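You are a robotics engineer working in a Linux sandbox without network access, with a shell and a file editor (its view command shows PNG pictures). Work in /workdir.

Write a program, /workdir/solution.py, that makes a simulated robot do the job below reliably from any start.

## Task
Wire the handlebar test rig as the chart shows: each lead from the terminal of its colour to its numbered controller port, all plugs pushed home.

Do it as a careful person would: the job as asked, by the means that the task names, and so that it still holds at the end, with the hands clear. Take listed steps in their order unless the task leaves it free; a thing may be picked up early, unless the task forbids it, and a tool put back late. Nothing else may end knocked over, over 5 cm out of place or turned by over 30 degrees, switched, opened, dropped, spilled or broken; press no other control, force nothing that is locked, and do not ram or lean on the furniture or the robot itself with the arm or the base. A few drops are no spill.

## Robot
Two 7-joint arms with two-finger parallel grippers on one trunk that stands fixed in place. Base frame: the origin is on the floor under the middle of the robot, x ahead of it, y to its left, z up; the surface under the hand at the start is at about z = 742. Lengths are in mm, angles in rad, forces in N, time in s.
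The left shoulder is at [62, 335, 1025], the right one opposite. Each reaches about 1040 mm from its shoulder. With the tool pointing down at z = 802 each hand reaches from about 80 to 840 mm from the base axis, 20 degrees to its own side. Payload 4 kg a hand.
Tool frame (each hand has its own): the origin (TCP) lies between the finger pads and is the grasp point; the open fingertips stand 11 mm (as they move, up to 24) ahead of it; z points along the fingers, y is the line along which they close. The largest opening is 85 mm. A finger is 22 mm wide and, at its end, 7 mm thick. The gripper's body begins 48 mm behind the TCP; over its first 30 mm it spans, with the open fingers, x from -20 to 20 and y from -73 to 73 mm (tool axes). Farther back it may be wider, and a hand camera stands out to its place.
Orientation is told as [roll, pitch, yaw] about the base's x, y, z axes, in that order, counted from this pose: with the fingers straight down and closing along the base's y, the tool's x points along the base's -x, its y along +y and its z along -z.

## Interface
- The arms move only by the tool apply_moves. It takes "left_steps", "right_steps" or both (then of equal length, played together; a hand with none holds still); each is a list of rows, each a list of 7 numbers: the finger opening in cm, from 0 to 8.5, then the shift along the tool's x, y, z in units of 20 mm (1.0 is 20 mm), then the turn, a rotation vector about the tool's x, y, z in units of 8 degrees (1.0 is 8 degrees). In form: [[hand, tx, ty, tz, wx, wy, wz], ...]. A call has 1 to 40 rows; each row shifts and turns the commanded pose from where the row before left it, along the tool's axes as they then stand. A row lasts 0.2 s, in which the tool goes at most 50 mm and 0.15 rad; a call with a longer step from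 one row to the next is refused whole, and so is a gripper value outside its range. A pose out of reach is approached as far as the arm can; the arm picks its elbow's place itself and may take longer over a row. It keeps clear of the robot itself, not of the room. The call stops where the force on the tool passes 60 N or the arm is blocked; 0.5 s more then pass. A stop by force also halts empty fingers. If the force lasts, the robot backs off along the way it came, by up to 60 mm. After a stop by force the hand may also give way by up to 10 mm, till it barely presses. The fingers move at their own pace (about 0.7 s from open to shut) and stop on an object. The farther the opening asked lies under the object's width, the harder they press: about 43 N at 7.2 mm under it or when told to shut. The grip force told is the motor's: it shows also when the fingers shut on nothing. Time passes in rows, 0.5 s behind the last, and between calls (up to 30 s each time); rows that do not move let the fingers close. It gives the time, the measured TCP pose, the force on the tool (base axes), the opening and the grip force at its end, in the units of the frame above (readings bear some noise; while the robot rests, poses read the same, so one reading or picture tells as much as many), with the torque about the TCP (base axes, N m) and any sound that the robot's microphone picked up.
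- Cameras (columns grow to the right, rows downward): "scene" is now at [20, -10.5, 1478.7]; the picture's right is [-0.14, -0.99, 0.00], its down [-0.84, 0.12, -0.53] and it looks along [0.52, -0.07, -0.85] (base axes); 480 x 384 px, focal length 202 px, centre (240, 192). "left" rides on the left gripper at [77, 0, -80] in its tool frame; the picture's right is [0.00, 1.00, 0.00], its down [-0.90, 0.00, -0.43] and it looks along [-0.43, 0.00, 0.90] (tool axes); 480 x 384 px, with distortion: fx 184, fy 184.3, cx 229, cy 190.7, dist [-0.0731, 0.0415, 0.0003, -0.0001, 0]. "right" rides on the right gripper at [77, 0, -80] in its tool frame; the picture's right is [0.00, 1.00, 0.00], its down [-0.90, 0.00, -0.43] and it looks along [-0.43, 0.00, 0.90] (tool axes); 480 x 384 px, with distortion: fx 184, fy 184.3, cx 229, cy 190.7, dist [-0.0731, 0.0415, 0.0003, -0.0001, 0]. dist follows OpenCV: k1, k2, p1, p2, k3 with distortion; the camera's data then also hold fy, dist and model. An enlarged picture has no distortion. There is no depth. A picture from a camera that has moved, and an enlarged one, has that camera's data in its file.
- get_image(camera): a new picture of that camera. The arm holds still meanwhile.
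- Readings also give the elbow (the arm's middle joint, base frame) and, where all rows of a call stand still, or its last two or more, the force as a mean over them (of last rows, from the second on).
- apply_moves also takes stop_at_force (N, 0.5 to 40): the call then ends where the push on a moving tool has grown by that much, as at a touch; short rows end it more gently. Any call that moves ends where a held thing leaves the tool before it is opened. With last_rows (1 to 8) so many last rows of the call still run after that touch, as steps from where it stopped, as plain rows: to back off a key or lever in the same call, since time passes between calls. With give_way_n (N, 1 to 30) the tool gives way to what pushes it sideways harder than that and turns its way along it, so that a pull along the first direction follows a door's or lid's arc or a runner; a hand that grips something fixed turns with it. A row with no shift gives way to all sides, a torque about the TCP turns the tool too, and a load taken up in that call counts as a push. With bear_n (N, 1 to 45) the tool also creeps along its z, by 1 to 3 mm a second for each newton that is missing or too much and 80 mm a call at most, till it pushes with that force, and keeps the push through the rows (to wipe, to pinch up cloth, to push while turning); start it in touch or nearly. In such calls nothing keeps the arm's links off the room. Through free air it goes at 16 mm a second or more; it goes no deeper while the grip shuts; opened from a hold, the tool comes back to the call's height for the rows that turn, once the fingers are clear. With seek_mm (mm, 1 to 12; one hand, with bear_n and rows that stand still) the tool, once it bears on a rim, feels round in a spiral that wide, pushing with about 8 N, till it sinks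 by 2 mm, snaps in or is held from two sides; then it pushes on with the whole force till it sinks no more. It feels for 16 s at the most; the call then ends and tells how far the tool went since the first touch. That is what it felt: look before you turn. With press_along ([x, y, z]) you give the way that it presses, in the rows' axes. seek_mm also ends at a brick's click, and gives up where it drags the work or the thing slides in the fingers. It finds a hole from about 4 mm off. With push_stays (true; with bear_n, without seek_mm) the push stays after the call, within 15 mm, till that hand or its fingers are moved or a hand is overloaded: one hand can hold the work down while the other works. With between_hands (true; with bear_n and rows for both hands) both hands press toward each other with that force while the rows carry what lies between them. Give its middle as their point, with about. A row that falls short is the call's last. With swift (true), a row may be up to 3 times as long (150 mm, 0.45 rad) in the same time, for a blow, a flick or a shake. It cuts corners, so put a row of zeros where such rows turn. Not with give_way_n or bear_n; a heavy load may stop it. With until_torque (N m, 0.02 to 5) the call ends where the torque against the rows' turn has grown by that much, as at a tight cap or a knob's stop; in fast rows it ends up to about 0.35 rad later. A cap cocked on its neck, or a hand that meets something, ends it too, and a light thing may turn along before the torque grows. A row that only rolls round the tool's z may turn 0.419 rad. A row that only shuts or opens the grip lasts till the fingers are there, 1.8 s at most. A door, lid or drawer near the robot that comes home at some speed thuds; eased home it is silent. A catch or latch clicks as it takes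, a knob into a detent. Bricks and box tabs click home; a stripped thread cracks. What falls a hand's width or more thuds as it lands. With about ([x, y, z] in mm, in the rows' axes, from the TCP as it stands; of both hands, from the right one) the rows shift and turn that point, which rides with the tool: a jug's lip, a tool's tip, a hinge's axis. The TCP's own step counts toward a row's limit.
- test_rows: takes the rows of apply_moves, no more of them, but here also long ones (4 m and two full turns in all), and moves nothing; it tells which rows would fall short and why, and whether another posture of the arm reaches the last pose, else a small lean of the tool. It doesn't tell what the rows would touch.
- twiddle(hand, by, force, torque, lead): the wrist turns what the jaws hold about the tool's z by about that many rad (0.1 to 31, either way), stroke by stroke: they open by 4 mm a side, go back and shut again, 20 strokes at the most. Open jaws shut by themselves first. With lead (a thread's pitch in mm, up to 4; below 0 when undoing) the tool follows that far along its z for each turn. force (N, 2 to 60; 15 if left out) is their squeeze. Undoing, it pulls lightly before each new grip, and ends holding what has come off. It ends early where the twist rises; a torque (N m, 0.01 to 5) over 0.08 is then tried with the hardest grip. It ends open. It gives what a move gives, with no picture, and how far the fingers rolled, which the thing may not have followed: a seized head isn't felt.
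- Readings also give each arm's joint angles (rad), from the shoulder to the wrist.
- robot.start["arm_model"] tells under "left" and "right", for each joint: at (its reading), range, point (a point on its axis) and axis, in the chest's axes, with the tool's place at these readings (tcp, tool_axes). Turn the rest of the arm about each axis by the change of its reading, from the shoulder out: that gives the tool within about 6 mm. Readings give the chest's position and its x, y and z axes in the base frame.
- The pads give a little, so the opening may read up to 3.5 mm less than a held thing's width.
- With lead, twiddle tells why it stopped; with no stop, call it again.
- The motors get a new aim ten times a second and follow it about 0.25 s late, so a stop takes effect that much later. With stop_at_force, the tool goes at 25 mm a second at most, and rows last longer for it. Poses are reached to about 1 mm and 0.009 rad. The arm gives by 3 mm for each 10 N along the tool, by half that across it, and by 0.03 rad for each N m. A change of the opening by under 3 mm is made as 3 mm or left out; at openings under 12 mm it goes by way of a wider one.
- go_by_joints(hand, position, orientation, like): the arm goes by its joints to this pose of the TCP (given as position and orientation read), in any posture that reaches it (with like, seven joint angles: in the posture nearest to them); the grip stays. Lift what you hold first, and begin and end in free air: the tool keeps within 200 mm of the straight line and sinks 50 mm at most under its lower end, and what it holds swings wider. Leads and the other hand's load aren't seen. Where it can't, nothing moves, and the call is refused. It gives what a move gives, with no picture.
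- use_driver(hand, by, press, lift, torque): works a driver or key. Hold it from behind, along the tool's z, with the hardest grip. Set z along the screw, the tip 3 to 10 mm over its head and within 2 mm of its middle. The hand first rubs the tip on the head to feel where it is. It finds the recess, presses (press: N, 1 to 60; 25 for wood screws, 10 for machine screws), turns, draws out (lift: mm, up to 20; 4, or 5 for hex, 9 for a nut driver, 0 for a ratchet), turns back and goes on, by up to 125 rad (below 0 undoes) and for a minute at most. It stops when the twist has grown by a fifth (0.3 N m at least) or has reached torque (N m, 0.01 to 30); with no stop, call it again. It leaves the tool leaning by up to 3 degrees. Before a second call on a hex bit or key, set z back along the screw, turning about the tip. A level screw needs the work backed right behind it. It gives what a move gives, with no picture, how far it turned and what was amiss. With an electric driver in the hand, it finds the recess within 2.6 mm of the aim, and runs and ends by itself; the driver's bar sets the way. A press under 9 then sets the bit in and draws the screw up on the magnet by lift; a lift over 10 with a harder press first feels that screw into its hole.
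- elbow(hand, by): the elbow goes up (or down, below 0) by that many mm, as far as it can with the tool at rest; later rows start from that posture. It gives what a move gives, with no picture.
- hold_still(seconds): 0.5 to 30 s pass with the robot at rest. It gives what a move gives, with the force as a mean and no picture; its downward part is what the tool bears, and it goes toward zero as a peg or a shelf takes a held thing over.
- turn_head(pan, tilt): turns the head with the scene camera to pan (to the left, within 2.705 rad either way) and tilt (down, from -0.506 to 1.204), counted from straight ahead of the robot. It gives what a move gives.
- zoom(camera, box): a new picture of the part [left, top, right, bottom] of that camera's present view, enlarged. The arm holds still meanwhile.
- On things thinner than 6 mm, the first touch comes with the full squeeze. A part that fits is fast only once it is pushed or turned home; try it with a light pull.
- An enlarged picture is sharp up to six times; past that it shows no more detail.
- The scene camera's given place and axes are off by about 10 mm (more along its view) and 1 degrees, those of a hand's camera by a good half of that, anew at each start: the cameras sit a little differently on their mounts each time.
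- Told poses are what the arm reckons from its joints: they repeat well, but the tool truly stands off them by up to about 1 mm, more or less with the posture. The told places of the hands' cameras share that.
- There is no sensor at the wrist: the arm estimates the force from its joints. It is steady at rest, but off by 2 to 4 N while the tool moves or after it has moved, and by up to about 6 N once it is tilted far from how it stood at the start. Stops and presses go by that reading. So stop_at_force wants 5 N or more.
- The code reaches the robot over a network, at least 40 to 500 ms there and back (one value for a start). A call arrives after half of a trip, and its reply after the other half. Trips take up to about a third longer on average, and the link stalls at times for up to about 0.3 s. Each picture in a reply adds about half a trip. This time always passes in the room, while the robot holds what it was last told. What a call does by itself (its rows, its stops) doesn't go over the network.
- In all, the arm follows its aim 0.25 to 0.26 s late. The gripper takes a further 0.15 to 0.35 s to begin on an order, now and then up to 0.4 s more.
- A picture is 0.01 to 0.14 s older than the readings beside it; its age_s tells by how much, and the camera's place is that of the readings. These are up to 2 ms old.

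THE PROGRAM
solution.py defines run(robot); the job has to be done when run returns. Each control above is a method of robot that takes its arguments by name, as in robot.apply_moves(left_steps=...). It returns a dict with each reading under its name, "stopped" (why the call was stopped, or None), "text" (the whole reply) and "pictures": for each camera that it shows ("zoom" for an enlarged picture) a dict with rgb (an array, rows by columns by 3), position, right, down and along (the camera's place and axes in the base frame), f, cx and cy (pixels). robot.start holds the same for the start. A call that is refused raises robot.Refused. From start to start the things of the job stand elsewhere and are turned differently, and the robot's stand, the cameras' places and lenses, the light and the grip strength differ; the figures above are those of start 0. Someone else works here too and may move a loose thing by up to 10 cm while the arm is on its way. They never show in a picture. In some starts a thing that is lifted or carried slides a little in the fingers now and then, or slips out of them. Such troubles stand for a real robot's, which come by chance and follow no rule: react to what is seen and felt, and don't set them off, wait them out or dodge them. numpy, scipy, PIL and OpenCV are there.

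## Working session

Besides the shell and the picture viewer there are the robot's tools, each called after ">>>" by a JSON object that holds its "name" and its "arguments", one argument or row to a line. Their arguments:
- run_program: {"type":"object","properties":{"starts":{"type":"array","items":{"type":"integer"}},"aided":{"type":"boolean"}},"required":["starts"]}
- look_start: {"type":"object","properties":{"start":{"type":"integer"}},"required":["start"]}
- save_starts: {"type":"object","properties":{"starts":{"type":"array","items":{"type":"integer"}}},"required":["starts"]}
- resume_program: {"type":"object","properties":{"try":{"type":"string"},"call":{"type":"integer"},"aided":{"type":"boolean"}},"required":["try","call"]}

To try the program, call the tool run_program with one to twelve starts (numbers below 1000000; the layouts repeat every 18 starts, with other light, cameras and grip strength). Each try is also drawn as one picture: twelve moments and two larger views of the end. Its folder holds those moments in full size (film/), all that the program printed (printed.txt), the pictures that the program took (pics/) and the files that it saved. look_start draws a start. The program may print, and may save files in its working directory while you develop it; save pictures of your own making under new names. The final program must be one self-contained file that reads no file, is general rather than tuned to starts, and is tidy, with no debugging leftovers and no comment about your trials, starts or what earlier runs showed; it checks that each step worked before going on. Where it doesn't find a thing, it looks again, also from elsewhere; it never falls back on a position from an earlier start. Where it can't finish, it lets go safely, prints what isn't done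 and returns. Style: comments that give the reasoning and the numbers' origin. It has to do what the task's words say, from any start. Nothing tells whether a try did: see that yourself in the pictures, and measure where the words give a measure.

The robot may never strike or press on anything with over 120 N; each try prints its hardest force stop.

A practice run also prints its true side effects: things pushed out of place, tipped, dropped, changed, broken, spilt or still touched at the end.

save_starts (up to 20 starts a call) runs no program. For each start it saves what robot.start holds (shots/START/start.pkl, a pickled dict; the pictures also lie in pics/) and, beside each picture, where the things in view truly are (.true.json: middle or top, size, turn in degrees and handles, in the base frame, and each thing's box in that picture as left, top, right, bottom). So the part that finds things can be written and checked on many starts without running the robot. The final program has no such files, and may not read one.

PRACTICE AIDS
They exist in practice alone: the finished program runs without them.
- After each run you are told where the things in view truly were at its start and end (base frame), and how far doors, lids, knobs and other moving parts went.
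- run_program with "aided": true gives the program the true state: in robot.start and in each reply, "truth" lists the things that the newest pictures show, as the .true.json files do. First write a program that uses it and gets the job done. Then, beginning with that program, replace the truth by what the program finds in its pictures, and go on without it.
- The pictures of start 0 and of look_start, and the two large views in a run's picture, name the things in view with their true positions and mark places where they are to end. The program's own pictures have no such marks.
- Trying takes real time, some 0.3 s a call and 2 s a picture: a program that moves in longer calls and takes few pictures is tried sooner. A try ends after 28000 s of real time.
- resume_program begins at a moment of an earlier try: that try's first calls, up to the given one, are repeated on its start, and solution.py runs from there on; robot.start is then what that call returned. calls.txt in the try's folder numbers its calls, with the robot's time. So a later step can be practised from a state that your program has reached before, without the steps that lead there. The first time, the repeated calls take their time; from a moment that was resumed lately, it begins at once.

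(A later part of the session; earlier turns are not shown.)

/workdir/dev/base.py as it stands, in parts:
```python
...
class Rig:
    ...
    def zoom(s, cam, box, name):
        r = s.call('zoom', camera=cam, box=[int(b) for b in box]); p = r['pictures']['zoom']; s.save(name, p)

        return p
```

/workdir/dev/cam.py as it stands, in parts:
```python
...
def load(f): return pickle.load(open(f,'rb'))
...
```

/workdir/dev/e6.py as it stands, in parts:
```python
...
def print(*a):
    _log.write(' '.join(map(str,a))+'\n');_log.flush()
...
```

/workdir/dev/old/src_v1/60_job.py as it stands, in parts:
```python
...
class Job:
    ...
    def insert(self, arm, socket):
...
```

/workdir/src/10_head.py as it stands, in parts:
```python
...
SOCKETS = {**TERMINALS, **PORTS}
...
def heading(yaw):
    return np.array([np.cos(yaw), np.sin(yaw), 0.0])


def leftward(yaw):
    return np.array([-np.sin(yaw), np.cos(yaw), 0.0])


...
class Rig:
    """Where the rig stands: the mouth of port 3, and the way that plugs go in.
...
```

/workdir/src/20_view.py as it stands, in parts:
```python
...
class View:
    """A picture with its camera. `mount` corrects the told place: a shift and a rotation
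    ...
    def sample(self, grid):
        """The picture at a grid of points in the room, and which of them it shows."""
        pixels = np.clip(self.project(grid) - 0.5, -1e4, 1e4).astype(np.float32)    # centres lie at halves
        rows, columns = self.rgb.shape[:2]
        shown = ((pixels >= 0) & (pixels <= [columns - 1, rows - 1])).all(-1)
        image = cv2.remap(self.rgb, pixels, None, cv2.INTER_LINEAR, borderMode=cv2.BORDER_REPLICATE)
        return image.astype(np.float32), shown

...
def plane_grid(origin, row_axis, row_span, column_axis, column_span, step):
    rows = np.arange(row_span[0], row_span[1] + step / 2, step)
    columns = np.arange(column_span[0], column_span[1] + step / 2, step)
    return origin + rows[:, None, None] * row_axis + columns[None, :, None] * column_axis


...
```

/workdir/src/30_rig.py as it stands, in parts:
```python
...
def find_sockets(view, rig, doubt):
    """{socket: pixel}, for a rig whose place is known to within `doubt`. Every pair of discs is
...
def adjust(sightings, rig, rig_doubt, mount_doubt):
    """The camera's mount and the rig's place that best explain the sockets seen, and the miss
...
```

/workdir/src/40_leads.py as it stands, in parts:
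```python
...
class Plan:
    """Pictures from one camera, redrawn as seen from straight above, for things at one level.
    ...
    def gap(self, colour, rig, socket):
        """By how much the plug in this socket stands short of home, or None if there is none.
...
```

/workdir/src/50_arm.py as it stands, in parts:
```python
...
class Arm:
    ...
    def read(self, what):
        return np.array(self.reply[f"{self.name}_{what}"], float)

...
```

View /workdir/v/a.png

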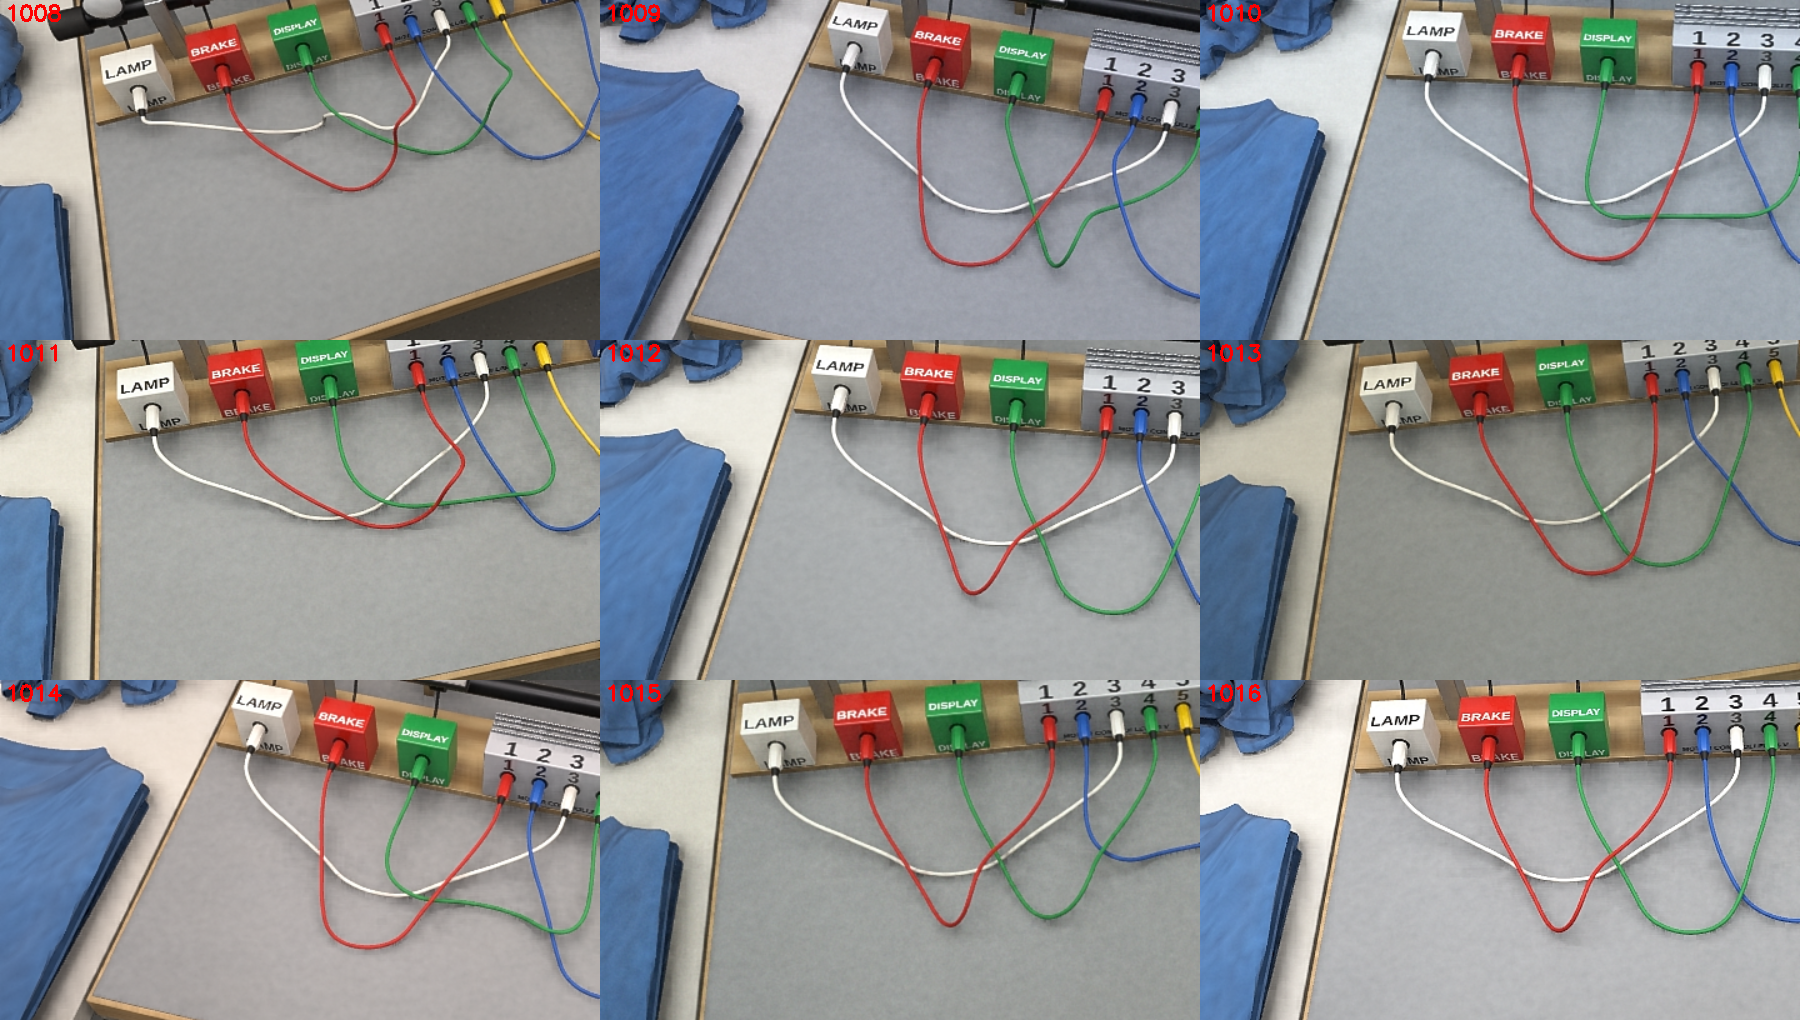

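>>> {"name": "run_program", "arguments": {
  "starts": [1017,1018,1019,1020,1021,1022,1023,1024,1025],
  "aided": false
}}

```text
start 1017: the program ran to its end; ended at 780 s after 348 calls; force stops 0; side effects: none; picture: runs/049_start1017/film.png
truly, at the start (base frame, mm): white rig lead middle [421.0, -59.0, 745.0]; white lead plug middle [536.0, 8.0, 748.0], turned -75.0 degrees; white lead plug middle [554.0, -62.0, 748.0], turned -75.0 degrees; red rig lead middle [437.0, -340.0, 745.0]; red lead plug middle [530.0, -244.0, 748.0], turned -60.0 degrees; red lead plug middle [566.0, -306.0, 748.0], turned -60.0 degrees; green rig lead middle [447.0, 256.0, 745.0]; green lead plug middle [579.0, 275.0, 748.0], turned -97.0 degrees; green lead plug middle [570.0, 204.0, 748.0], turned -97.0 degrees; blue rig lead middle [418.0, 130.0, 745.0]; blue lead plug middle [545.0, 172.0, 748.0], turned -88.0 degrees; blue lead plug middle [548.0, 100.0, 748.0], turned -88.0 degrees; yellow rig lead middle [447.0, -205.0, 745.0]; yellow lead plug middle [551.0, -122.0, 748.0], turned -67.0 degrees; yellow lead plug middle [580.0, -188.0, 748.0], turned -67.0 degrees; scrap tray middle [552.0, -469.0, 756.0], turned -90.0 degrees
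truly, at the end (base frame, mm): white rig lead middle [533.0, 109.0, 764.0]; white lead plug middle [622.0, 279.0, 784.0], turned -88.0 degrees; white lead plug middle [623.0, -61.0, 784.0], turned -91.0 degrees; red rig lead middle [506.0, 105.0, 771.0]; red lead plug middle [623.0, 7.0, 784.0], turned -90.0 degrees; green rig lead middle [507.0, -4.0, 770.0]; green lead plug middle [623.0, -95.0, 784.0], turned 90.0 degrees; green lead plug middle [623.0, 99.0, 784.0], turned -90.0 degrees; blue rig lead middle [503.0, -125.0, 761.0]; blue lead plug middle [623.0, -27.0, 784.0], turned -90.0 degrees; blue lead plug middle [623.0, -221.0, 784.0], turned -90.0 degrees; yellow rig lead middle [502.0, -221.0, 762.0]; yellow lead plug middle [623.0, -129.0, 784.0], turned -90.0 degrees; yellow lead plug middle [623.0, -311.0, 784.0], turned -90.0 degrees; red knurled nut middle [532.0, -629.0, 859.0], turned -90.0 degrees; brass axle sleeve middle [532.0, -629.0, 844.0], turned -90.0 degrees
The white lead runs from its terminal to port 3; both plugs are home.
The red lead runs from its terminal to port 1; both plugs are home.
The green lead runs from its terminal to port 4; both plugs are home.
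The blue lead runs from its terminal to port 2; both plugs are home.
The yellow lead runs from its terminal to port 5; both plugs are home.

start 1018: the program ran to its end; ended at 845 s after 348 calls; force stops 0; side effects: none; picture: runs/049_start1018/film.png
truly, at the start (base frame, mm): white rig lead middle [442.0, -17.0, 746.0]; white lead plug middle [573.0, 20.0, 748.0], turned -85.0 degrees; white lead plug middle [568.0, -50.0, 748.0], turned -90.0 degrees; red rig lead middle [411.0, -324.0, 745.0]; red lead plug middle [523.0, -252.0, 748.0], turned -73.0 degrees; red lead plug middle [545.0, -321.0, 748.0], turned -73.0 degrees; green rig lead middle [395.0, 315.0, 744.0]; green lead plug middle [524.0, 282.0, 748.0], turned -120.0 degrees; green lead plug middle [488.0, 220.0, 748.0], turned -120.0 degrees; blue rig lead middle [420.0, 46.0, 745.0]; blue lead plug middle [531.0, 126.0, 748.0], turned -68.0 degrees; blue lead plug middle [549.0, 59.0, 748.0], turned -72.0 degrees; yellow rig lead middle [405.0, -203.0, 745.0]; yellow lead plug middle [519.0, -134.0, 748.0], turned -74.0 degrees; yellow lead plug middle [539.0, -203.0, 748.0], turned -74.0 degrees
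truly, at the end (base frame, mm): white rig lead middle [534.0, 109.0, 763.0]; white lead plug middle [622.0, 279.0, 784.0], turned -89.0 degrees; white lead plug middle [623.0, -60.0, 784.0], turned -91.0 degrees; red rig lead middle [506.0, 105.0, 772.0]; red lead plug middle [623.0, 7.0, 784.0], turned -90.0 degrees; green rig lead middle [503.0, 6.0, 762.0]; green lead plug middle [623.0, -95.0, 784.0], turned -90.0 degrees; blue rig lead middle [519.0, -125.0, 766.0]; blue lead plug middle [623.0, -221.0, 784.0], turned -89.0 degrees; blue lead plug middle [623.0, -27.0, 784.0], turned -91.0 degrees; yellow rig lead middle [503.0, -227.0, 761.0]; yellow lead plug middle [623.0, -129.0, 784.0], turned -89.0 degrees; yellow lead plug middle [623.0, -311.0, 784.0], turned -90.0 degrees; red knurled nut middle [532.0, -629.0, 859.0], turned -90.0 degrees; brass axle sleeve middle [532.0, -629.0, 844.0], turned -90.0 degrees; stripped gear middle [501.0, -629.0, 812.0], turned -90.0 degrees
The white lead runs from its terminal to port 3; both plugs are home.
The red lead runs from its terminal to port 1; both plugs are home.
The green lead runs from its terminal to port 4; both plugs are home.
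The blue lead runs from its terminal to port 2; both plugs are home.
The yellow lead runs from its terminal to port 5; both plugs are home.

start 1019: the program ran to its end; ended at 864 s after 373 calls; force stops 0; side effects: none; picture: runs/049_start1019/film.png
truly, at the start (base frame, mm): white rig lead middle [413.0, 30.0, 745.0]; white lead plug middle [540.0, -11.0, 748.0], turned -124.0 degrees; white lead plug middle [500.0, -71.0, 748.0], turned -124.0 degrees; red rig lead middle [404.0, -311.0, 745.0]; red lead plug middle [531.0, -271.0, 748.0], turned -88.0 degrees; red lead plug middle [533.0, -343.0, 748.0], turned -88.0 degrees; green rig lead middle [409.0, 154.0, 745.0]; green lead plug middle [539.0, 183.0, 748.0], turned -93.0 degrees; green lead plug middle [535.0, 111.0, 748.0], turned -93.0 degrees; blue rig lead middle [333.0, 63.0, 743.0]; blue lead plug middle [465.0, 71.0, 748.0], turned -102.0 degrees; blue lead plug middle [453.0, 6.0, 748.0], turned -98.0 degrees; yellow rig lead middle [399.0, -186.0, 745.0]; yellow lead plug middle [522.0, -134.0, 748.0], turned -82.0 degrees; yellow lead plug middle [531.0, -205.0, 748.0], turned -82.0 degrees
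truly, at the end (base frame, mm): white rig lead middle [533.0, 110.0, 764.0]; white lead plug middle [623.0, 278.0, 784.0], turned -88.0 degrees; white lead plug middle [623.0, -61.0, 784.0], turned -91.0 degrees; red rig lead middle [502.0, 94.0, 763.0]; red lead plug middle [623.0, 7.0, 784.0], turned -90.0 degrees; green rig lead middle [504.0, -1.0, 760.0]; green lead plug middle [623.0, 99.0, 784.0], turned -89.0 degrees; green lead plug middle [623.0, -95.0, 784.0], turned -91.0 degrees; blue rig lead middle [503.0, -127.0, 764.0]; blue lead plug middle [623.0, -27.0, 784.0], turned -90.0 degrees; blue lead plug middle [623.0, -221.0, 784.0], turned -90.0 degrees; yellow rig lead middle [502.0, -222.0, 762.0]; yellow lead plug middle [623.0, -129.0, 784.0], turned -89.0 degrees; yellow lead plug middle [623.0, -311.0, 784.0], turned -90.0 degrees; red knurled nut middle [532.0, -629.0, 859.0], turned -90.0 degrees; brass axle sleeve middle [532.0, -629.0, 844.0], turned -90.0 degrees
Setback with the green lead: the plug is not cleanly in the fingers.
The white lead runs from its terminal to port 3; both plugs are home.
The red lead runs from its terminal to port 1; both plugs are home.
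The green lead runs from its terminal to port 4; both plugs are home.
The blue lead runs from its terminal to port 2; both plugs are home.
The yellow lead runs from its terminal to port 5; both plugs are home.

start 1020: the program ran to its end; ended at 817 s after 360 calls; force stops 0; side effects: none; picture: runs/049_start1020/film.png
truly, at the start (base frame, mm): white rig lead middle [461.0, -122.0, 745.0]; white lead plug middle [592.0, -98.0, 748.0], turned -95.0 degrees; white lead plug middle [586.0, -169.0, 748.0], turned -95.0 degrees; red rig lead middle [466.0, -409.0, 745.0]; red lead plug middle [595.0, -376.0, 748.0], turned -91.0 degrees; red lead plug middle [593.0, -448.0, 748.0], turned -91.0 degrees; green rig lead middle [409.0, 124.0, 744.0]; green lead plug middle [522.0, 196.0, 748.0], turned -71.0 degrees; green lead plug middle [539.0, 134.0, 748.0], turned -76.0 degrees; blue rig lead middle [450.0, 56.0, 746.0]; blue lead plug middle [584.0, 72.0, 748.0], turned -98.0 degrees; blue lead plug middle [569.0, -1.0, 748.0], turned -103.0 degrees; yellow rig lead middle [454.0, -254.0, 745.0]; yellow lead plug middle [584.0, -223.0, 748.0], turned -92.0 degrees; yellow lead plug middle [581.0, -295.0, 748.0], turned -92.0 degrees; scrap tray middle [602.0, -569.0, 756.0], turned -90.0 degrees
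truly, at the end (base frame, mm): white rig lead middle [584.0, 10.0, 762.0]; white lead plug middle [673.0, 179.0, 784.0], turned -89.0 degrees; white lead plug middle [673.0, -160.0, 784.0], turned -91.0 degrees; red rig lead middle [552.0, -6.0, 763.0]; red lead plug middle [673.0, -93.0, 784.0], turned -90.0 degrees; green rig lead middle [565.0, -114.0, 767.0]; green lead plug middle [673.0, -195.0, 784.0], turned -89.0 degrees; blue rig lead middle [553.0, -228.0, 763.0]; blue lead plug middle [673.0, -127.0, 784.0], turned -90.0 degrees; blue lead plug middle [673.0, -321.0, 784.0], turned -91.0 degrees; yellow rig lead middle [552.0, -319.0, 762.0]; yellow lead plug middle [673.0, -229.0, 784.0], turned -90.0 degrees; yellow lead plug middle [673.0, -411.0, 784.0], turned -90.0 degrees; black logger middle [378.0, 620.0, 749.0], turned -6.0 degrees; red knurled nut middle [582.0, -729.0, 859.0], turned -90.0 degrees; cable pack middle [498.0, 620.0, 749.0], turned 5.0 degrees
The white lead runs from its terminal to port 3; both plugs are home.
The red lead runs from its terminal to port 1; both plugs are home.
The green lead runs from its terminal to port 4; both plugs are home.
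The blue lead runs from its terminal to port 2; both plugs are home.
The yellow lead runs from its terminal to port 5; both plugs are home.

start 1021: the program ran to its end; ended at 1310 s after 486 calls; force stops 0; side effects: none; picture: runs/049_start1021/film.png
truly, at the start (base frame, mm): white rig lead middle [434.0, -14.0, 745.0]; white lead plug middle [567.0, 1.0, 748.0], turned -99.0 degrees; white lead plug middle [555.0, -71.0, 748.0], turned -99.0 degrees; red rig lead middle [436.0, -315.0, 745.0]; red lead plug middle [569.0, -303.0, 748.0], turned -100.0 degrees; red lead plug middle [556.0, -373.0, 748.0], turned -100.0 degrees; green rig lead middle [422.0, 298.0, 745.0]; green lead plug middle [555.0, 295.0, 748.0], turned -107.0 degrees; green lead plug middle [534.0, 226.0, 748.0], turned -107.0 degrees; blue rig lead middle [377.0, 125.0, 745.0]; blue lead plug middle [509.0, 142.0, 748.0], turned -98.0 degrees; blue lead plug middle [499.0, 71.0, 748.0], turned -98.0 degrees; yellow rig lead middle [461.0, -146.0, 745.0]; yellow lead plug middle [591.0, -117.0, 748.0], turned -93.0 degrees; yellow lead plug middle [587.0, -189.0, 748.0], turned -93.0 degrees
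truly, at the end (base frame, mm): white rig lead middle [534.0, 109.0, 762.0]; white lead plug middle [623.0, 279.0, 784.0], turned -89.0 degrees; white lead plug middle [623.0, -61.0, 784.0], turned -90.0 degrees; red rig lead middle [502.0, 92.0, 763.0]; red lead plug middle [623.0, 7.0, 784.0], turned -90.0 degrees; green rig lead middle [504.0, 3.0, 761.0]; green lead plug middle [623.0, -95.0, 784.0], turned -90.0 degrees; blue rig lead middle [503.0, -123.0, 761.0]; blue lead plug middle [623.0, -27.0, 784.0], turned -90.0 degrees; blue lead plug middle [622.0, -220.0, 783.0], turned -92.0 degrees; yellow rig lead middle [502.0, -222.0, 761.0]; yellow lead plug middle [623.0, -129.0, 784.0], turned -90.0 degrees; yellow lead plug middle [623.0, -311.0, 784.0], turned -90.0 degrees; red knurled nut middle [532.0, -629.0, 859.0], turned -90.0 degrees; brass axle sleeve middle [532.0, -629.0, 844.0], turned -90.0 degrees; stripped gear middle [501.0, -629.0, 812.0], turned -90.0 degrees
Setback with the blue lead: the plug sits badly in the fingers.
Setback with the green lead: the fingers did not close on the plug.
Setback with the green lead: the hand was stopped on its way.
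Setback with the green lead: the hand was stopped on its way.
The white lead runs from its terminal to port 3; both plugs are home.
The red lead runs from its terminal to port 1; both plugs are home.
The green lead runs from its terminal to port 4; both plugs are home.
The blue lead runs from its terminal to port 2; both plugs are home.
The yellow lead runs from its terminal to port 5; both plugs are home.

start 1022: the program ran to its end; ended at 813 s after 352 calls; force stops 0; side effects: none; picture: runs/049_start1022/film.png
truly, at the start (base frame, mm): white rig lead middle [516.0, -32.0, 745.0]; white lead plug middle [647.0, -4.0, 748.0], turned -94.0 degrees; white lead plug middle [642.0, -76.0, 748.0], turned -94.0 degrees; red rig lead middle [434.0, -273.0, 745.0]; red lead plug middle [567.0, -283.0, 748.0], turned -110.0 degrees; red lead plug middle [543.0, -351.0, 748.0], turned -110.0 degrees; green rig lead middle [442.0, 145.0, 745.0]; green lead plug middle [550.0, 224.0, 748.0], turned -69.0 degrees; green lead plug middle [575.0, 156.0, 748.0], turned -70.0 degrees; blue rig lead middle [410.0, 11.0, 745.0]; blue lead plug middle [543.0, 16.0, 748.0], turned -103.0 degrees; blue lead plug middle [527.0, -54.0, 748.0], turned -104.0 degrees; yellow rig lead middle [441.0, -142.0, 745.0]; yellow lead plug middle [574.0, -131.0, 748.0], turned -101.0 degrees; yellow lead plug middle [561.0, -202.0, 748.0], turned -101.0 degrees; scrap tray middle [602.0, -519.0, 756.0], turned -90.0 degrees
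truly, at the end (base frame, mm): white rig lead middle [582.0, 59.0, 765.0]; white lead plug middle [673.0, 229.0, 784.0], turned -88.0 degrees; white lead plug middle [673.0, -110.0, 784.0], turned -91.0 degrees; red rig lead middle [561.0, 28.0, 775.0]; red lead plug middle [673.0, -43.0, 784.0], turned -89.0 degrees; green rig lead middle [554.0, -47.0, 760.0]; green lead plug middle [673.0, -145.0, 784.0], turned -90.0 degrees; blue rig lead middle [553.0, -174.0, 763.0]; blue lead plug middle [673.0, -77.0, 784.0], turned -90.0 degrees; blue lead plug middle [673.0, -271.0, 784.0], turned -90.0 degrees; yellow rig lead middle [552.0, -274.0, 762.0]; yellow lead plug middle [673.0, -179.0, 784.0], turned -89.0 degrees; yellow lead plug middle [673.0, -361.0, 784.0], turned -90.0 degrees; red knurled nut middle [582.0, -679.0, 859.0], turned -90.0 degrees; stripped gear middle [551.0, -679.0, 812.0], turned -90.0 degrees; black retaining plate middle [575.0, -679.0, 828.0], turned -90.0 degrees
The white lead runs from its terminal to port 3; both plugs are home.
The red lead runs from its terminal to port 1; both plugs are home.
The green lead runs from its terminal to port 4; both plugs are home.
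The blue lead runs from its terminal to port 2; both plugs are home.
The yellow lead runs from its terminal to port 5; both plugs are home.

start 1023: the program ran to its end; ended at 764 s after 342 calls; force stops 0; side effects: none; picture: runs/049_start1023/film.png
truly, at the start (base frame, mm): white rig lead middle [427.0, -51.0, 745.0]; white lead plug middle [551.0, -2.0, 748.0], turned -84.0 degrees; white lead plug middle [558.0, -74.0, 748.0], turned -84.0 degrees; red rig lead middle [391.0, -320.0, 746.0]; red lead plug middle [500.0, -244.0, 748.0], turned -72.0 degrees; red lead plug middle [524.0, -312.0, 748.0], turned -70.0 degrees; green rig lead middle [361.0, 90.0, 745.0]; green lead plug middle [455.0, 185.0, 748.0], turned -60.0 degrees; green lead plug middle [490.0, 120.0, 748.0], turned -61.0 degrees; blue rig lead middle [441.0, 89.0, 745.0]; blue lead plug middle [562.0, 146.0, 748.0], turned -82.0 degrees; blue lead plug middle [573.0, 75.0, 748.0], turned -81.0 degrees; yellow rig lead middle [443.0, -240.0, 745.0]; yellow lead plug middle [559.0, -155.0, 748.0], turned -69.0 degrees; yellow lead plug middle [565.0, -231.0, 748.0], turned -63.0 degrees; scrap tray middle [552.0, -469.0, 756.0], turned -90.0 degrees
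truly, at the end (base frame, mm): white rig lead middle [533.0, 109.0, 763.0]; white lead plug middle [623.0, 279.0, 784.0], turned -88.0 degrees; white lead plug middle [623.0, -60.0, 784.0], turned -91.0 degrees; red rig lead middle [507.0, 105.0, 772.0]; red lead plug middle [623.0, 7.0, 784.0], turned -90.0 degrees; green rig lead middle [513.0, -4.0, 766.0]; green lead plug middle [623.0, -95.0, 784.0], turned -89.0 degrees; blue rig lead middle [503.0, -128.0, 763.0]; blue lead plug middle [623.0, -27.0, 784.0], turned -90.0 degrees; blue lead plug middle [623.0, -221.0, 784.0], turned -90.0 degrees; yellow rig lead middle [502.0, -228.0, 762.0]; yellow lead plug middle [623.0, -129.0, 784.0], turned -89.0 degrees; yellow lead plug middle [623.0, -311.0, 784.0], turned -90.0 degrees; red knurled nut middle [532.0, -629.0, 859.0], turned -90.0 degrees; brass axle sleeve middle [532.0, -629.0, 844.0], turned -90.0 degrees; stripped gear middle [501.0, -629.0, 812.0], turned -90.0 degrees
The white lead runs from its terminal to port 3; both plugs are home.
The red lead runs from its terminal to port 1; both plugs are home.
The green lead runs from its terminal to port 4; both plugs are home.
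The blue lead runs from its terminal to port 2; both plugs are home.
The yellow lead runs from its terminal to port 5; both plugs are home.

start 1024: the program ran to its end; ended at 895 s after 363 calls; force stops 0; side effects: none; picture: runs/049_start1024/film.png
truly, at the start (base frame, mm): white rig lead middle [442.0, 33.0, 745.0]; white lead plug middle [575.0, 41.0, 748.0], turned -102.0 degrees; white lead plug middle [560.0, -30.0, 748.0], turned -102.0 degrees; red rig lead middle [444.0, -198.0, 745.0]; red lead plug middle [578.0, -200.0, 748.0], turned -107.0 degrees; red lead plug middle [557.0, -269.0, 748.0], turned -107.0 degrees; green rig lead middle [427.0, 260.0, 745.0]; green lead plug middle [543.0, 322.0, 748.0], turned -77.0 degrees; green lead plug middle [562.0, 253.0, 748.0], turned -85.0 degrees; blue rig lead middle [381.0, 193.0, 746.0]; blue lead plug middle [508.0, 167.0, 748.0], turned -115.0 degrees; blue lead plug middle [480.0, 97.0, 748.0], turned -121.0 degrees; yellow rig lead middle [408.0, -101.0, 745.0]; yellow lead plug middle [536.0, -63.0, 748.0], turned -89.0 degrees; yellow lead plug middle [537.0, -135.0, 748.0], turned -89.0 degrees; scrap tray middle [552.0, -419.0, 756.0], turned -90.0 degrees
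truly, at the end (base frame, mm): white rig lead middle [534.0, 160.0, 762.0]; white lead plug middle [623.0, 329.0, 784.0], turned -89.0 degrees; white lead plug middle [623.0, -11.0, 784.0], turned -91.0 degrees; red rig lead middle [503.0, 141.0, 769.0]; red lead plug middle [623.0, 239.0, 784.0], turned 91.0 degrees; red lead plug middle [623.0, 57.0, 784.0], turned -90.0 degrees; green rig lead middle [531.0, 53.0, 764.0]; green lead plug middle [623.0, -45.0, 784.0], turned -90.0 degrees; green lead plug middle [623.0, 149.0, 784.0], turned -90.0 degrees; blue rig lead middle [504.0, -79.0, 761.0]; blue lead plug middle [623.0, 23.0, 784.0], turned -90.0 degrees; blue lead plug middle [623.0, -171.0, 784.0], turned -90.0 degrees; yellow rig lead middle [502.0, -168.0, 761.0]; yellow lead plug middle [623.0, -79.0, 784.0], turned -90.0 degrees; yellow lead plug middle [623.0, -261.0, 784.0], turned -90.0 degrees; red knurled nut middle [532.0, -579.0, 859.0], turned -90.0 degrees
The white lead runs from its terminal to port 3; both plugs are home.
The red lead runs from its terminal to port 1; both plugs are home.
The green lead runs from its terminal to port 4; both plugs are home.
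The blue lead runs from its terminal to port 2; both plugs are home.
The yellow lead runs from its terminal to port 5; both plugs are home.

start 1025: the program ran to its end; ended at 798 s after 349 calls; force stops 0; side effects: none; picture: runs/049_start1025/film.png
truly, at the start (base frame, mm): white rig lead middle [437.0, 101.0, 745.0]; white lead plug middle [570.0, 92.0, 748.0], turned -109.0 degrees; white lead plug middle [546.0, 24.0, 748.0], turned -109.0 degrees; red rig lead middle [403.0, -261.0, 745.0]; red lead plug middle [534.0, -237.0, 748.0], turned -95.0 degrees; red lead plug middle [528.0, -308.0, 748.0], turned -95.0 degrees; green rig lead middle [388.0, 216.0, 745.0]; green lead plug middle [469.0, 321.0, 748.0], turned -54.0 degrees; green lead plug middle [515.0, 263.0, 748.0], turned -55.0 degrees; blue rig lead middle [364.0, 163.0, 746.0]; blue lead plug middle [493.0, 200.0, 748.0], turned -88.0 degrees; blue lead plug middle [492.0, 130.0, 748.0], turned -90.0 degrees; yellow rig lead middle [389.0, -28.0, 745.0]; yellow lead plug middle [521.0, -41.0, 748.0], turned -112.0 degrees; yellow lead plug middle [495.0, -108.0, 748.0], turned -112.0 degrees; folded blue t-shirt middle [407.0, 564.0, 769.0], turned -89.0 degrees
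truly, at the end (base frame, mm): white rig lead middle [534.0, 160.0, 763.0]; white lead plug middle [623.0, 329.0, 784.0], turned -89.0 degrees; white lead plug middle [623.0, -10.0, 784.0], turned -92.0 degrees; red rig lead middle [502.0, 139.0, 768.0]; red lead plug middle [623.0, 57.0, 784.0], turned -90.0 degrees; green rig lead middle [503.0, 48.0, 765.0]; green lead plug middle [623.0, -45.0, 784.0], turned 90.0 degrees; green lead plug middle [623.0, 149.0, 784.0], turned 91.0 degrees; blue rig lead middle [503.0, -76.0, 762.0]; blue lead plug middle [623.0, 23.0, 784.0], turned -90.0 degrees; blue lead plug middle [623.0, -171.0, 784.0], turned -90.0 degrees; yellow rig lead middle [502.0, -173.0, 762.0]; yellow lead plug middle [623.0, -79.0, 784.0], turned -89.0 degrees; yellow lead plug middle [623.0, -261.0, 784.0], turned -90.0 degrees; red knurled nut middle [532.0, -579.0, 859.0], turned -90.0 degrees; brass axle sleeve middle [532.0, -579.0, 844.0], turned -90.0 degrees
The white lead runs from its terminal to port 3; both plugs are home.
The red lead runs from its terminal to port 1; both plugs are home.
The green lead runs from its terminal to port 4; both plugs are home.
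The blue lead runs from its terminal to port 2; both plugs are home.
The yellow lead runs from its terminal to port 5; both plugs are home.
```

```bash
cd /workdir && head -5 runs/049_start1021/calls.txt | cut -c1-250; grep -c -i snap runs/04[89]_start*/calls.txt | sed 's/runs.//; s/.calls.txt//' | tr '\n' ' '
cat > dev/rowcheck.py <<'E'
# Independent of the program's run: refit the head camera on the plugs' row and draw the row from above.
import sys,glob,json,cv2,numpy as np
sys.path.insert(0,'/workdir'); import solution as S
port3={1008:(637,-161),1009:(687,-11),1010:(637,-61),1011:(637,-161),1012:(637,-61),1013:(637,-61),1014:(637,39),1015:(637,-61),1016:(637,-61),
1017:(637,-61),1018:(637,-61),1019:(637,-61),1020:(687,-161),1021:(637,-61),1022:(687,-111),1023:(637,-61),1024:(637,-11),1025:(637,-11)}
def pic(p):
    j=json.load(open(p[:-4]+'.json')); j={k:(np.array(v) if isinstance(v,list) else v) for k,v in j.items()}
    j['rgb']=cv2.imread(p)[...,::-1].copy(); return j
chart={'red':1,'blue':2,'white':3,'green':4,'yellow':5}
rows=[]
for d in sorted(glob.glob('/workdir/runs/04[89]_start*')):
    s=int(d.split('start')[1]); rig=S.Rig(np.array([*port3[s],784.]),0.0)
    ps=sorted(glob.glob(d+'/pics/*zoom.png')); last=[pic(p) for p in ps[-2:]]
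    first=[q for q in map(pic,ps[:9]) if np.allclose(q['position'],last[0]['position'],atol=1)]
    sight=[(q,seen) for q in first if (seen:=S.find_sockets(S.View(q),rig,70))]
    m,_,miss=S.adjust(sight,rig,0.05,12.0)
    views=[S.View(q,m) for q in last]
    pl=S.Plan(views,rig.origin,0.0,(-90,10),(-300,390),1.0)
    print(s,'fit %.2f'%miss,' '.join(f"{c[0]}:{pl.gap(c,rig,c)}/{pl.gap(c,rig,chart[c])}" for c in S.COLOURS))
    g=S.plane_grid(rig.origin,-S.heading(0.),(-5,55),-S.leftward(0.),(-365,275),0.4)
    a,b=(v.sample(g) for v in views); im=np.where(a[1][...,None]&(g[...,1:2]>rig.origin[1]+20),a[0],b[0]).astype(np.uint8)[...,::-1].copy()
    r=int((5+28.5)/0.4); im[r,::6]=(255,0,255); cv2.putText(im,str(s),(2,145),0,0.6,(0,0,255),2); rows.append(im)
cv2.imwrite('/workdir/v/a.png',np.vstack(rows[9:])); cv2.imwrite('/workdir/v/b.png',np.vstack(rows[:9]))
E
echo; python3 dev/rowcheck.py
```

```text
1 3.3 s apply_moves
2 5.9 s apply_moves
3 6.4 s get_image
4 7.7 s zoom
5 8.5 s zoom
048_start1008:0 048_start1009:0 048_start1010:0 048_start1011:0 048_start1012:0 048_start1013:0 048_start1014:0 048_start1015:0 048_start1016:0 049_start1017:0 049_start1018:0 049_start1019:0 049_start1020:0 049_start1021:0 049_start1022:0 049_start1023:0 049_start1024:0 049_start1025:0 
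1008 fit 0.10 w:-0.5/-0.5 r:0.5/-0.5 g:0.5/-0.5 b:-0.5/-0.5 y:0.5/0.5
1009 fit 0.07 w:-1.0/-1.0 r:-1.0/-0.5 g:-0.5/0.0 b:-1.0/0.5 y:1.0/-0.5
1010 fit 0.08 w:-0.5/-0.5 r:-1.0/-0.5 g:-0.5/-0.5 b:-1.0/-0.5 y:0.0/0.5
1011 fit 0.06 w:-0.5/-1.0 r:-2.0/-0.5 g:-1.0/0.0 b:0.0/-0.5 y:1.5/0.0
1012 fit 0.07 w:-1.0/-1.5 r:-0.5/-0.5 g:-1.0/-0.5 b:-0.5/-1.0 y:0.5/-0.5
1013 fit 0.08 w:-0.5/-0.5 r:0.5/-0.5 g:0.5/0.5 b:0.0/0.0 y:0.5/0.5
1014 fit 0.05 w:-1.0/-1.0 r:-0.5/-0.5 g:-0.5/-0.5 b:-0.5/-1.0 y:-0.5/0.5
1015 fit 0.10 w:-1.0/-0.5 r:0.0/0.0 g:0.0/0.0 b:0.0/0.5 y:0.5/0.5
1016 fit 0.11 w:-0.5/-1.5 r:0.0/-1.0 g:-0.5/-1.0 b:-0.5/-0.5 y:0.0/-0.5
1017 fit 0.08 w:-0.5/-0.5 r:1.5/-1.0 g:0.5/0.5 b:0.5/0.5 y:0.5/0.5
1018 fit 0.06 w:-1.5/-1.0 r:-1.0/-0.5 g:-0.5/-1.0 b:-0.5/0.0 y:0.5/0.0
1019 fit 0.07 w:-0.5/-0.5 r:-0.5/-0.5 g:0.5/0.5 b:-0.5/-0.5 y:0.5/0.5
1020 fit 0.06 w:-1.0/-1.0 r:-0.5/-0.5 g:0.0/0.0 b:0.0/0.5 y:0.5/0.5
1021 fit 0.13 w:-0.5/-0.5 r:0.5/0.0 g:-0.5/0.0 b:0.0/0.5 y:0.5/0.5
1022 fit 0.09 w:-0.5/-0.5 r:0.0/-0.5 g:0.5/0.5 b:-0.5/0.0 y:0.5/1.0
1023 fit 0.08 w:-0.5/-1.0 r:0.5/-0.5 g:-0.5/-0.5 b:0.5/-0.5 y:-0.5/0.0
1024 fit 0.06 w:-0.5/-0.5 r:0.5/0.0 g:-0.5/0.0 b:0.0/0.5 y:0.0/0.5
1025 fit 0.12 w:-1.0/-0.5 r:0.5/-0.5 g:-0.5/-0.5 b:0.5/0.0 y:0.5/0.5
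```

View /workdir/v/a.png

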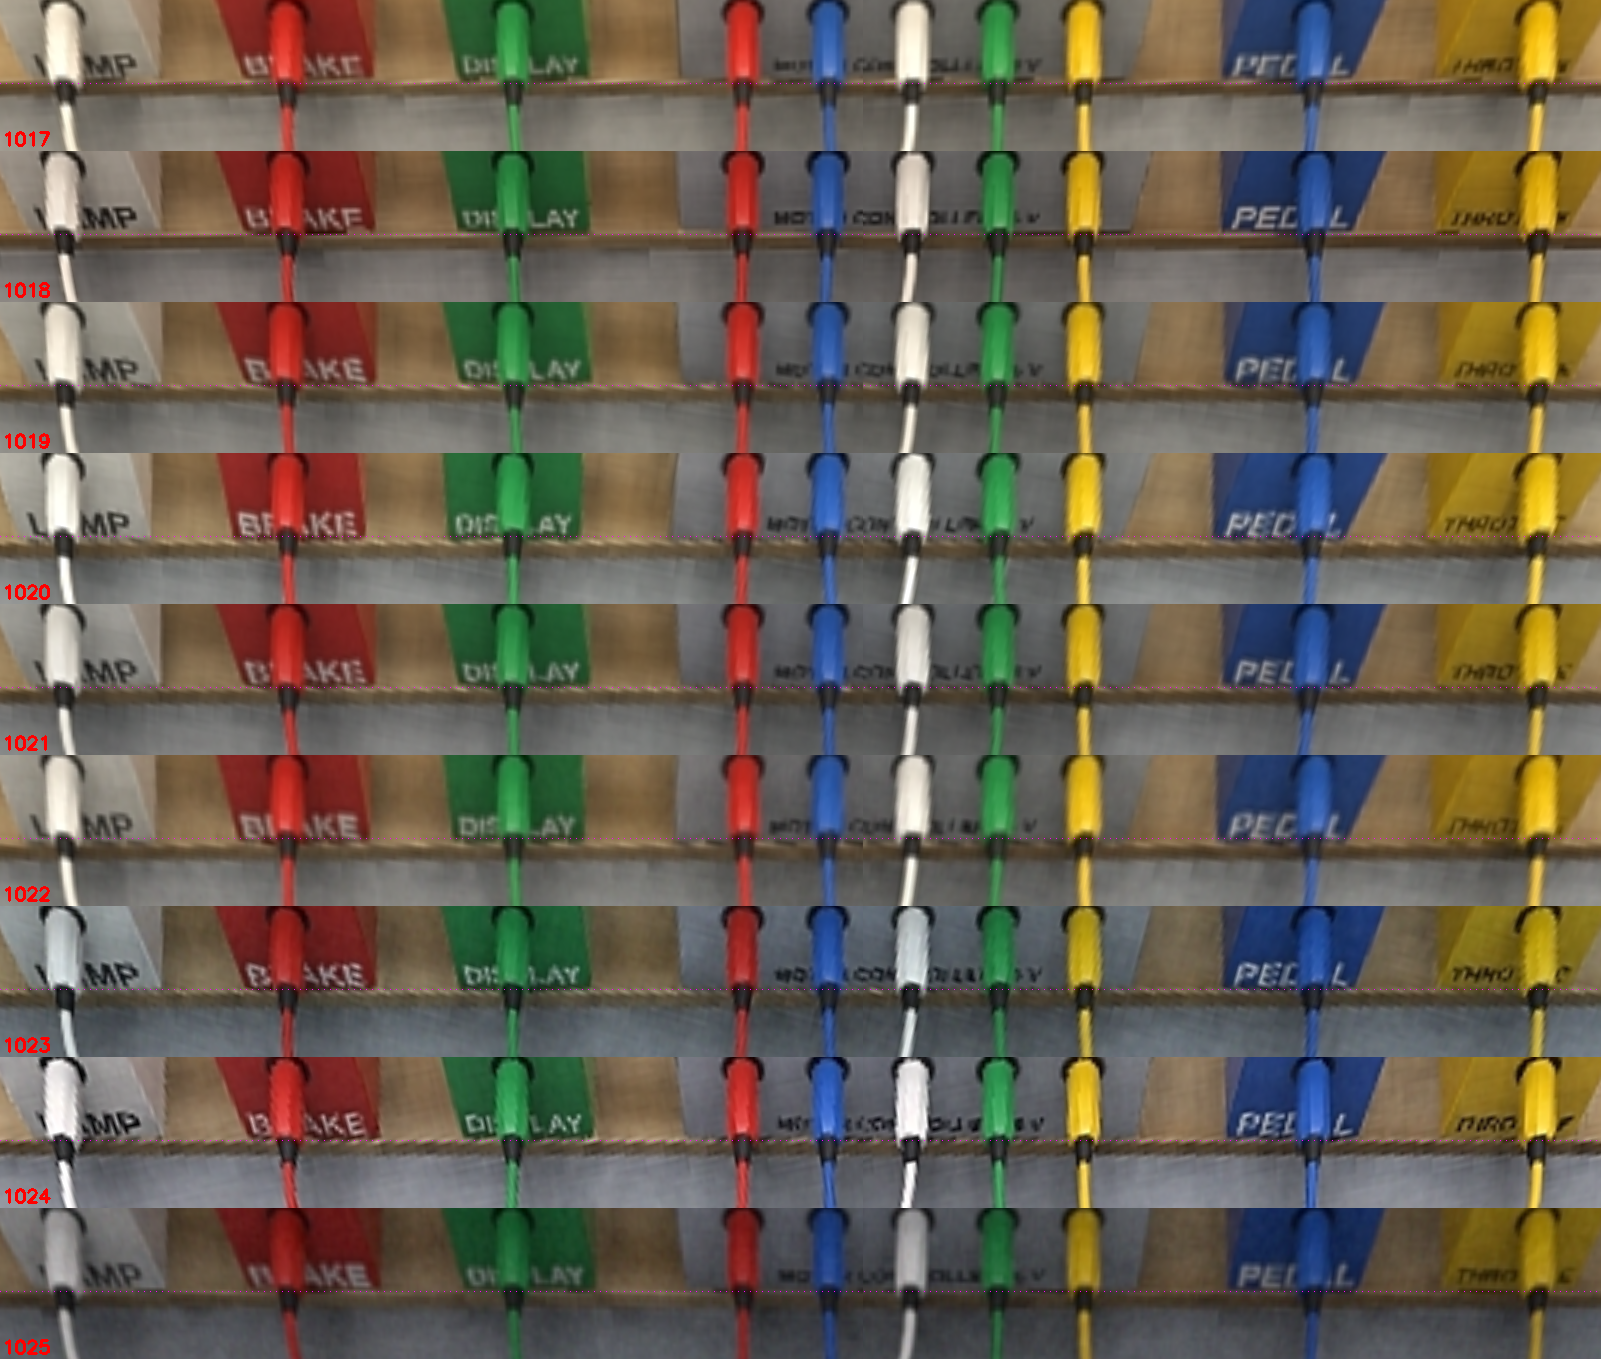

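View /workdir/runs/049_start1021/film.png

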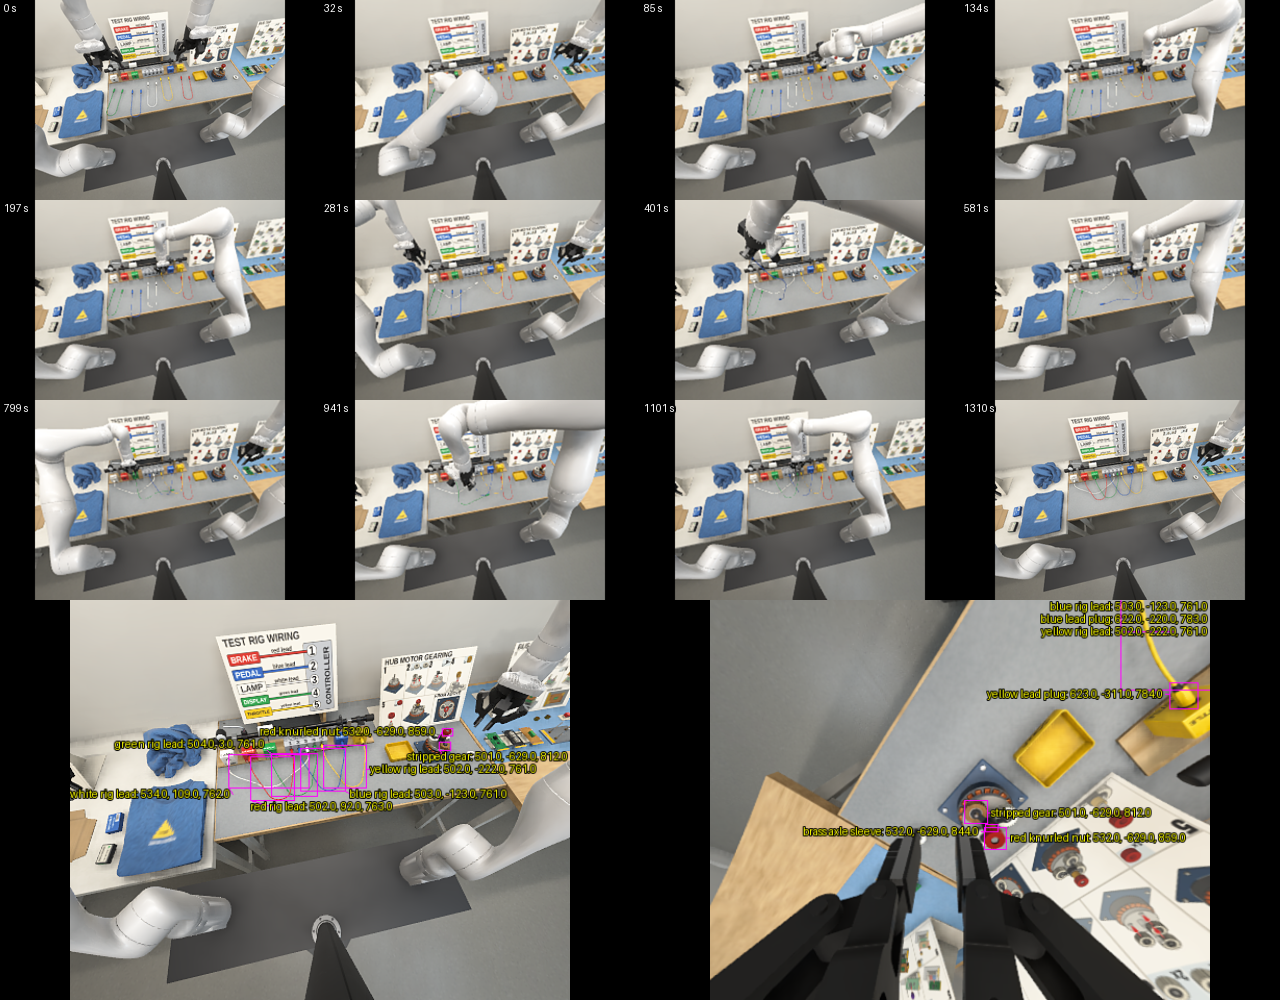

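```bash
cd /workdir && cat > dev/seats.py <<'E'
# hand pictures taken with the hand at a socket: one per plugging = snap heard; more = no snap at first
import sys,glob,json,numpy as np
src=open('/workdir/dev/rowcheck.py').read(); exec(src[src.index('port3='):src.index('def pic')])
sys.path.insert(0,'/workdir'); import solution as S
for d in sorted(glob.glob('/workdir/runs/04[89]_start*')):
    s=int(d.split('start')[1]); fx,y3=port3[s]; out=[]
    for p in sorted(glob.glob(d+'/pics/*zoom.json')):
        j=json.load(open(p)); pos=np.array(j['position'])
        if fx-160<pos[0]<fx-70 and 865<pos[2]<905:
            # camera -> tool axes, by the zoom's own frame is not known, so the socket is named by y alone
            name=min(S.SOCKETS,key=lambda n:abs(y3+S.SOCKETS[n]-pos[1]))
            out.append(f"{name}@{pos[0]-fx:.0f}")
    print(s,len(out),' '.join(out))
E
python3 dev/seats.py
```

```text
1008 10 yellow@-127 5@-128 3@-130 white@-129 blue@-127 2@-129 4@-129 green@-130 1@-127 red@-130
1009 11 yellow@-129 5@-128 white@-128 4@-127 4@-129 green@-130 2@-128 blue@-128 2@-128 red@-126 2@-129
1010 10 yellow@-129 5@-129 white@-128 3@-129 blue@-129 2@-128 green@-128 4@-130 1@-131 red@-129
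1011 11 yellow@-128 5@-128 white@-127 3@-130 blue@-128 2@-127 2@-102 4@-128 green@-130 1@-127 red@-129
1012 10 yellow@-128 5@-126 white@-131 3@-127 blue@-126 2@-127 4@-127 green@-128 1@-124 red@-130
1013 10 yellow@-129 5@-128 white@-128 3@-128 blue@-128 2@-128 4@-128 green@-128 1@-129 red@-127
1014 10 yellow@-129 5@-128 white@-129 3@-129 blue@-131 2@-129 4@-129 green@-128 red@-129 2@-129
1015 10 yellow@-128 5@-128 white@-127 3@-128 blue@-130 2@-129 4@-128 green@-128 1@-128 red@-128
1016 10 yellow@-127 5@-128 white@-127 3@-129 blue@-128 2@-126 4@-127 green@-127 1@-129 red@-128
1017 10 yellow@-128 5@-128 white@-129 3@-129 blue@-128 2@-130 green@-129 4@-127 1@-129 red@-129
1018 10 yellow@-128 5@-127 white@-128 3@-128 blue@-128 2@-127 green@-128 4@-128 1@-126 red@-127
1019 11 yellow@-129 5@-129 4@-127 green@-127 green@-126 white@-126 3@-127 blue@-128 2@-126 1@-129 red@-126
1020 9 yellow@-128 5@-128 white@-128 3@-129 blue@-129 4@-128 green@-129 1@-129 red@-128
1021 11 yellow@-127 5@-127 white@-130 3@-128 blue@-128 blue@-128 2@-128 green@-129 4@-128 1@-129 red@-129
1022 10 yellow@-128 5@-128 4@-128 green@-129 white@-129 3@-128 blue@-129 1@-129 1@-128 red@-129
1023 10 yellow@-129 5@-128 white@-128 3@-128 blue@-130 2@-127 4@-127 green@-128 1@-128 red@-128
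1024 10 yellow@-128 5@-128 white@-130 3@-129 blue@-128 2@-130 4@-130 green@-130 1@-128 red@-130
1025 10 yellow@-129 5@-128 white@-129 3@-127 blue@-128 2@-127 4@-130 green@-128 1@-127 red@-129
```

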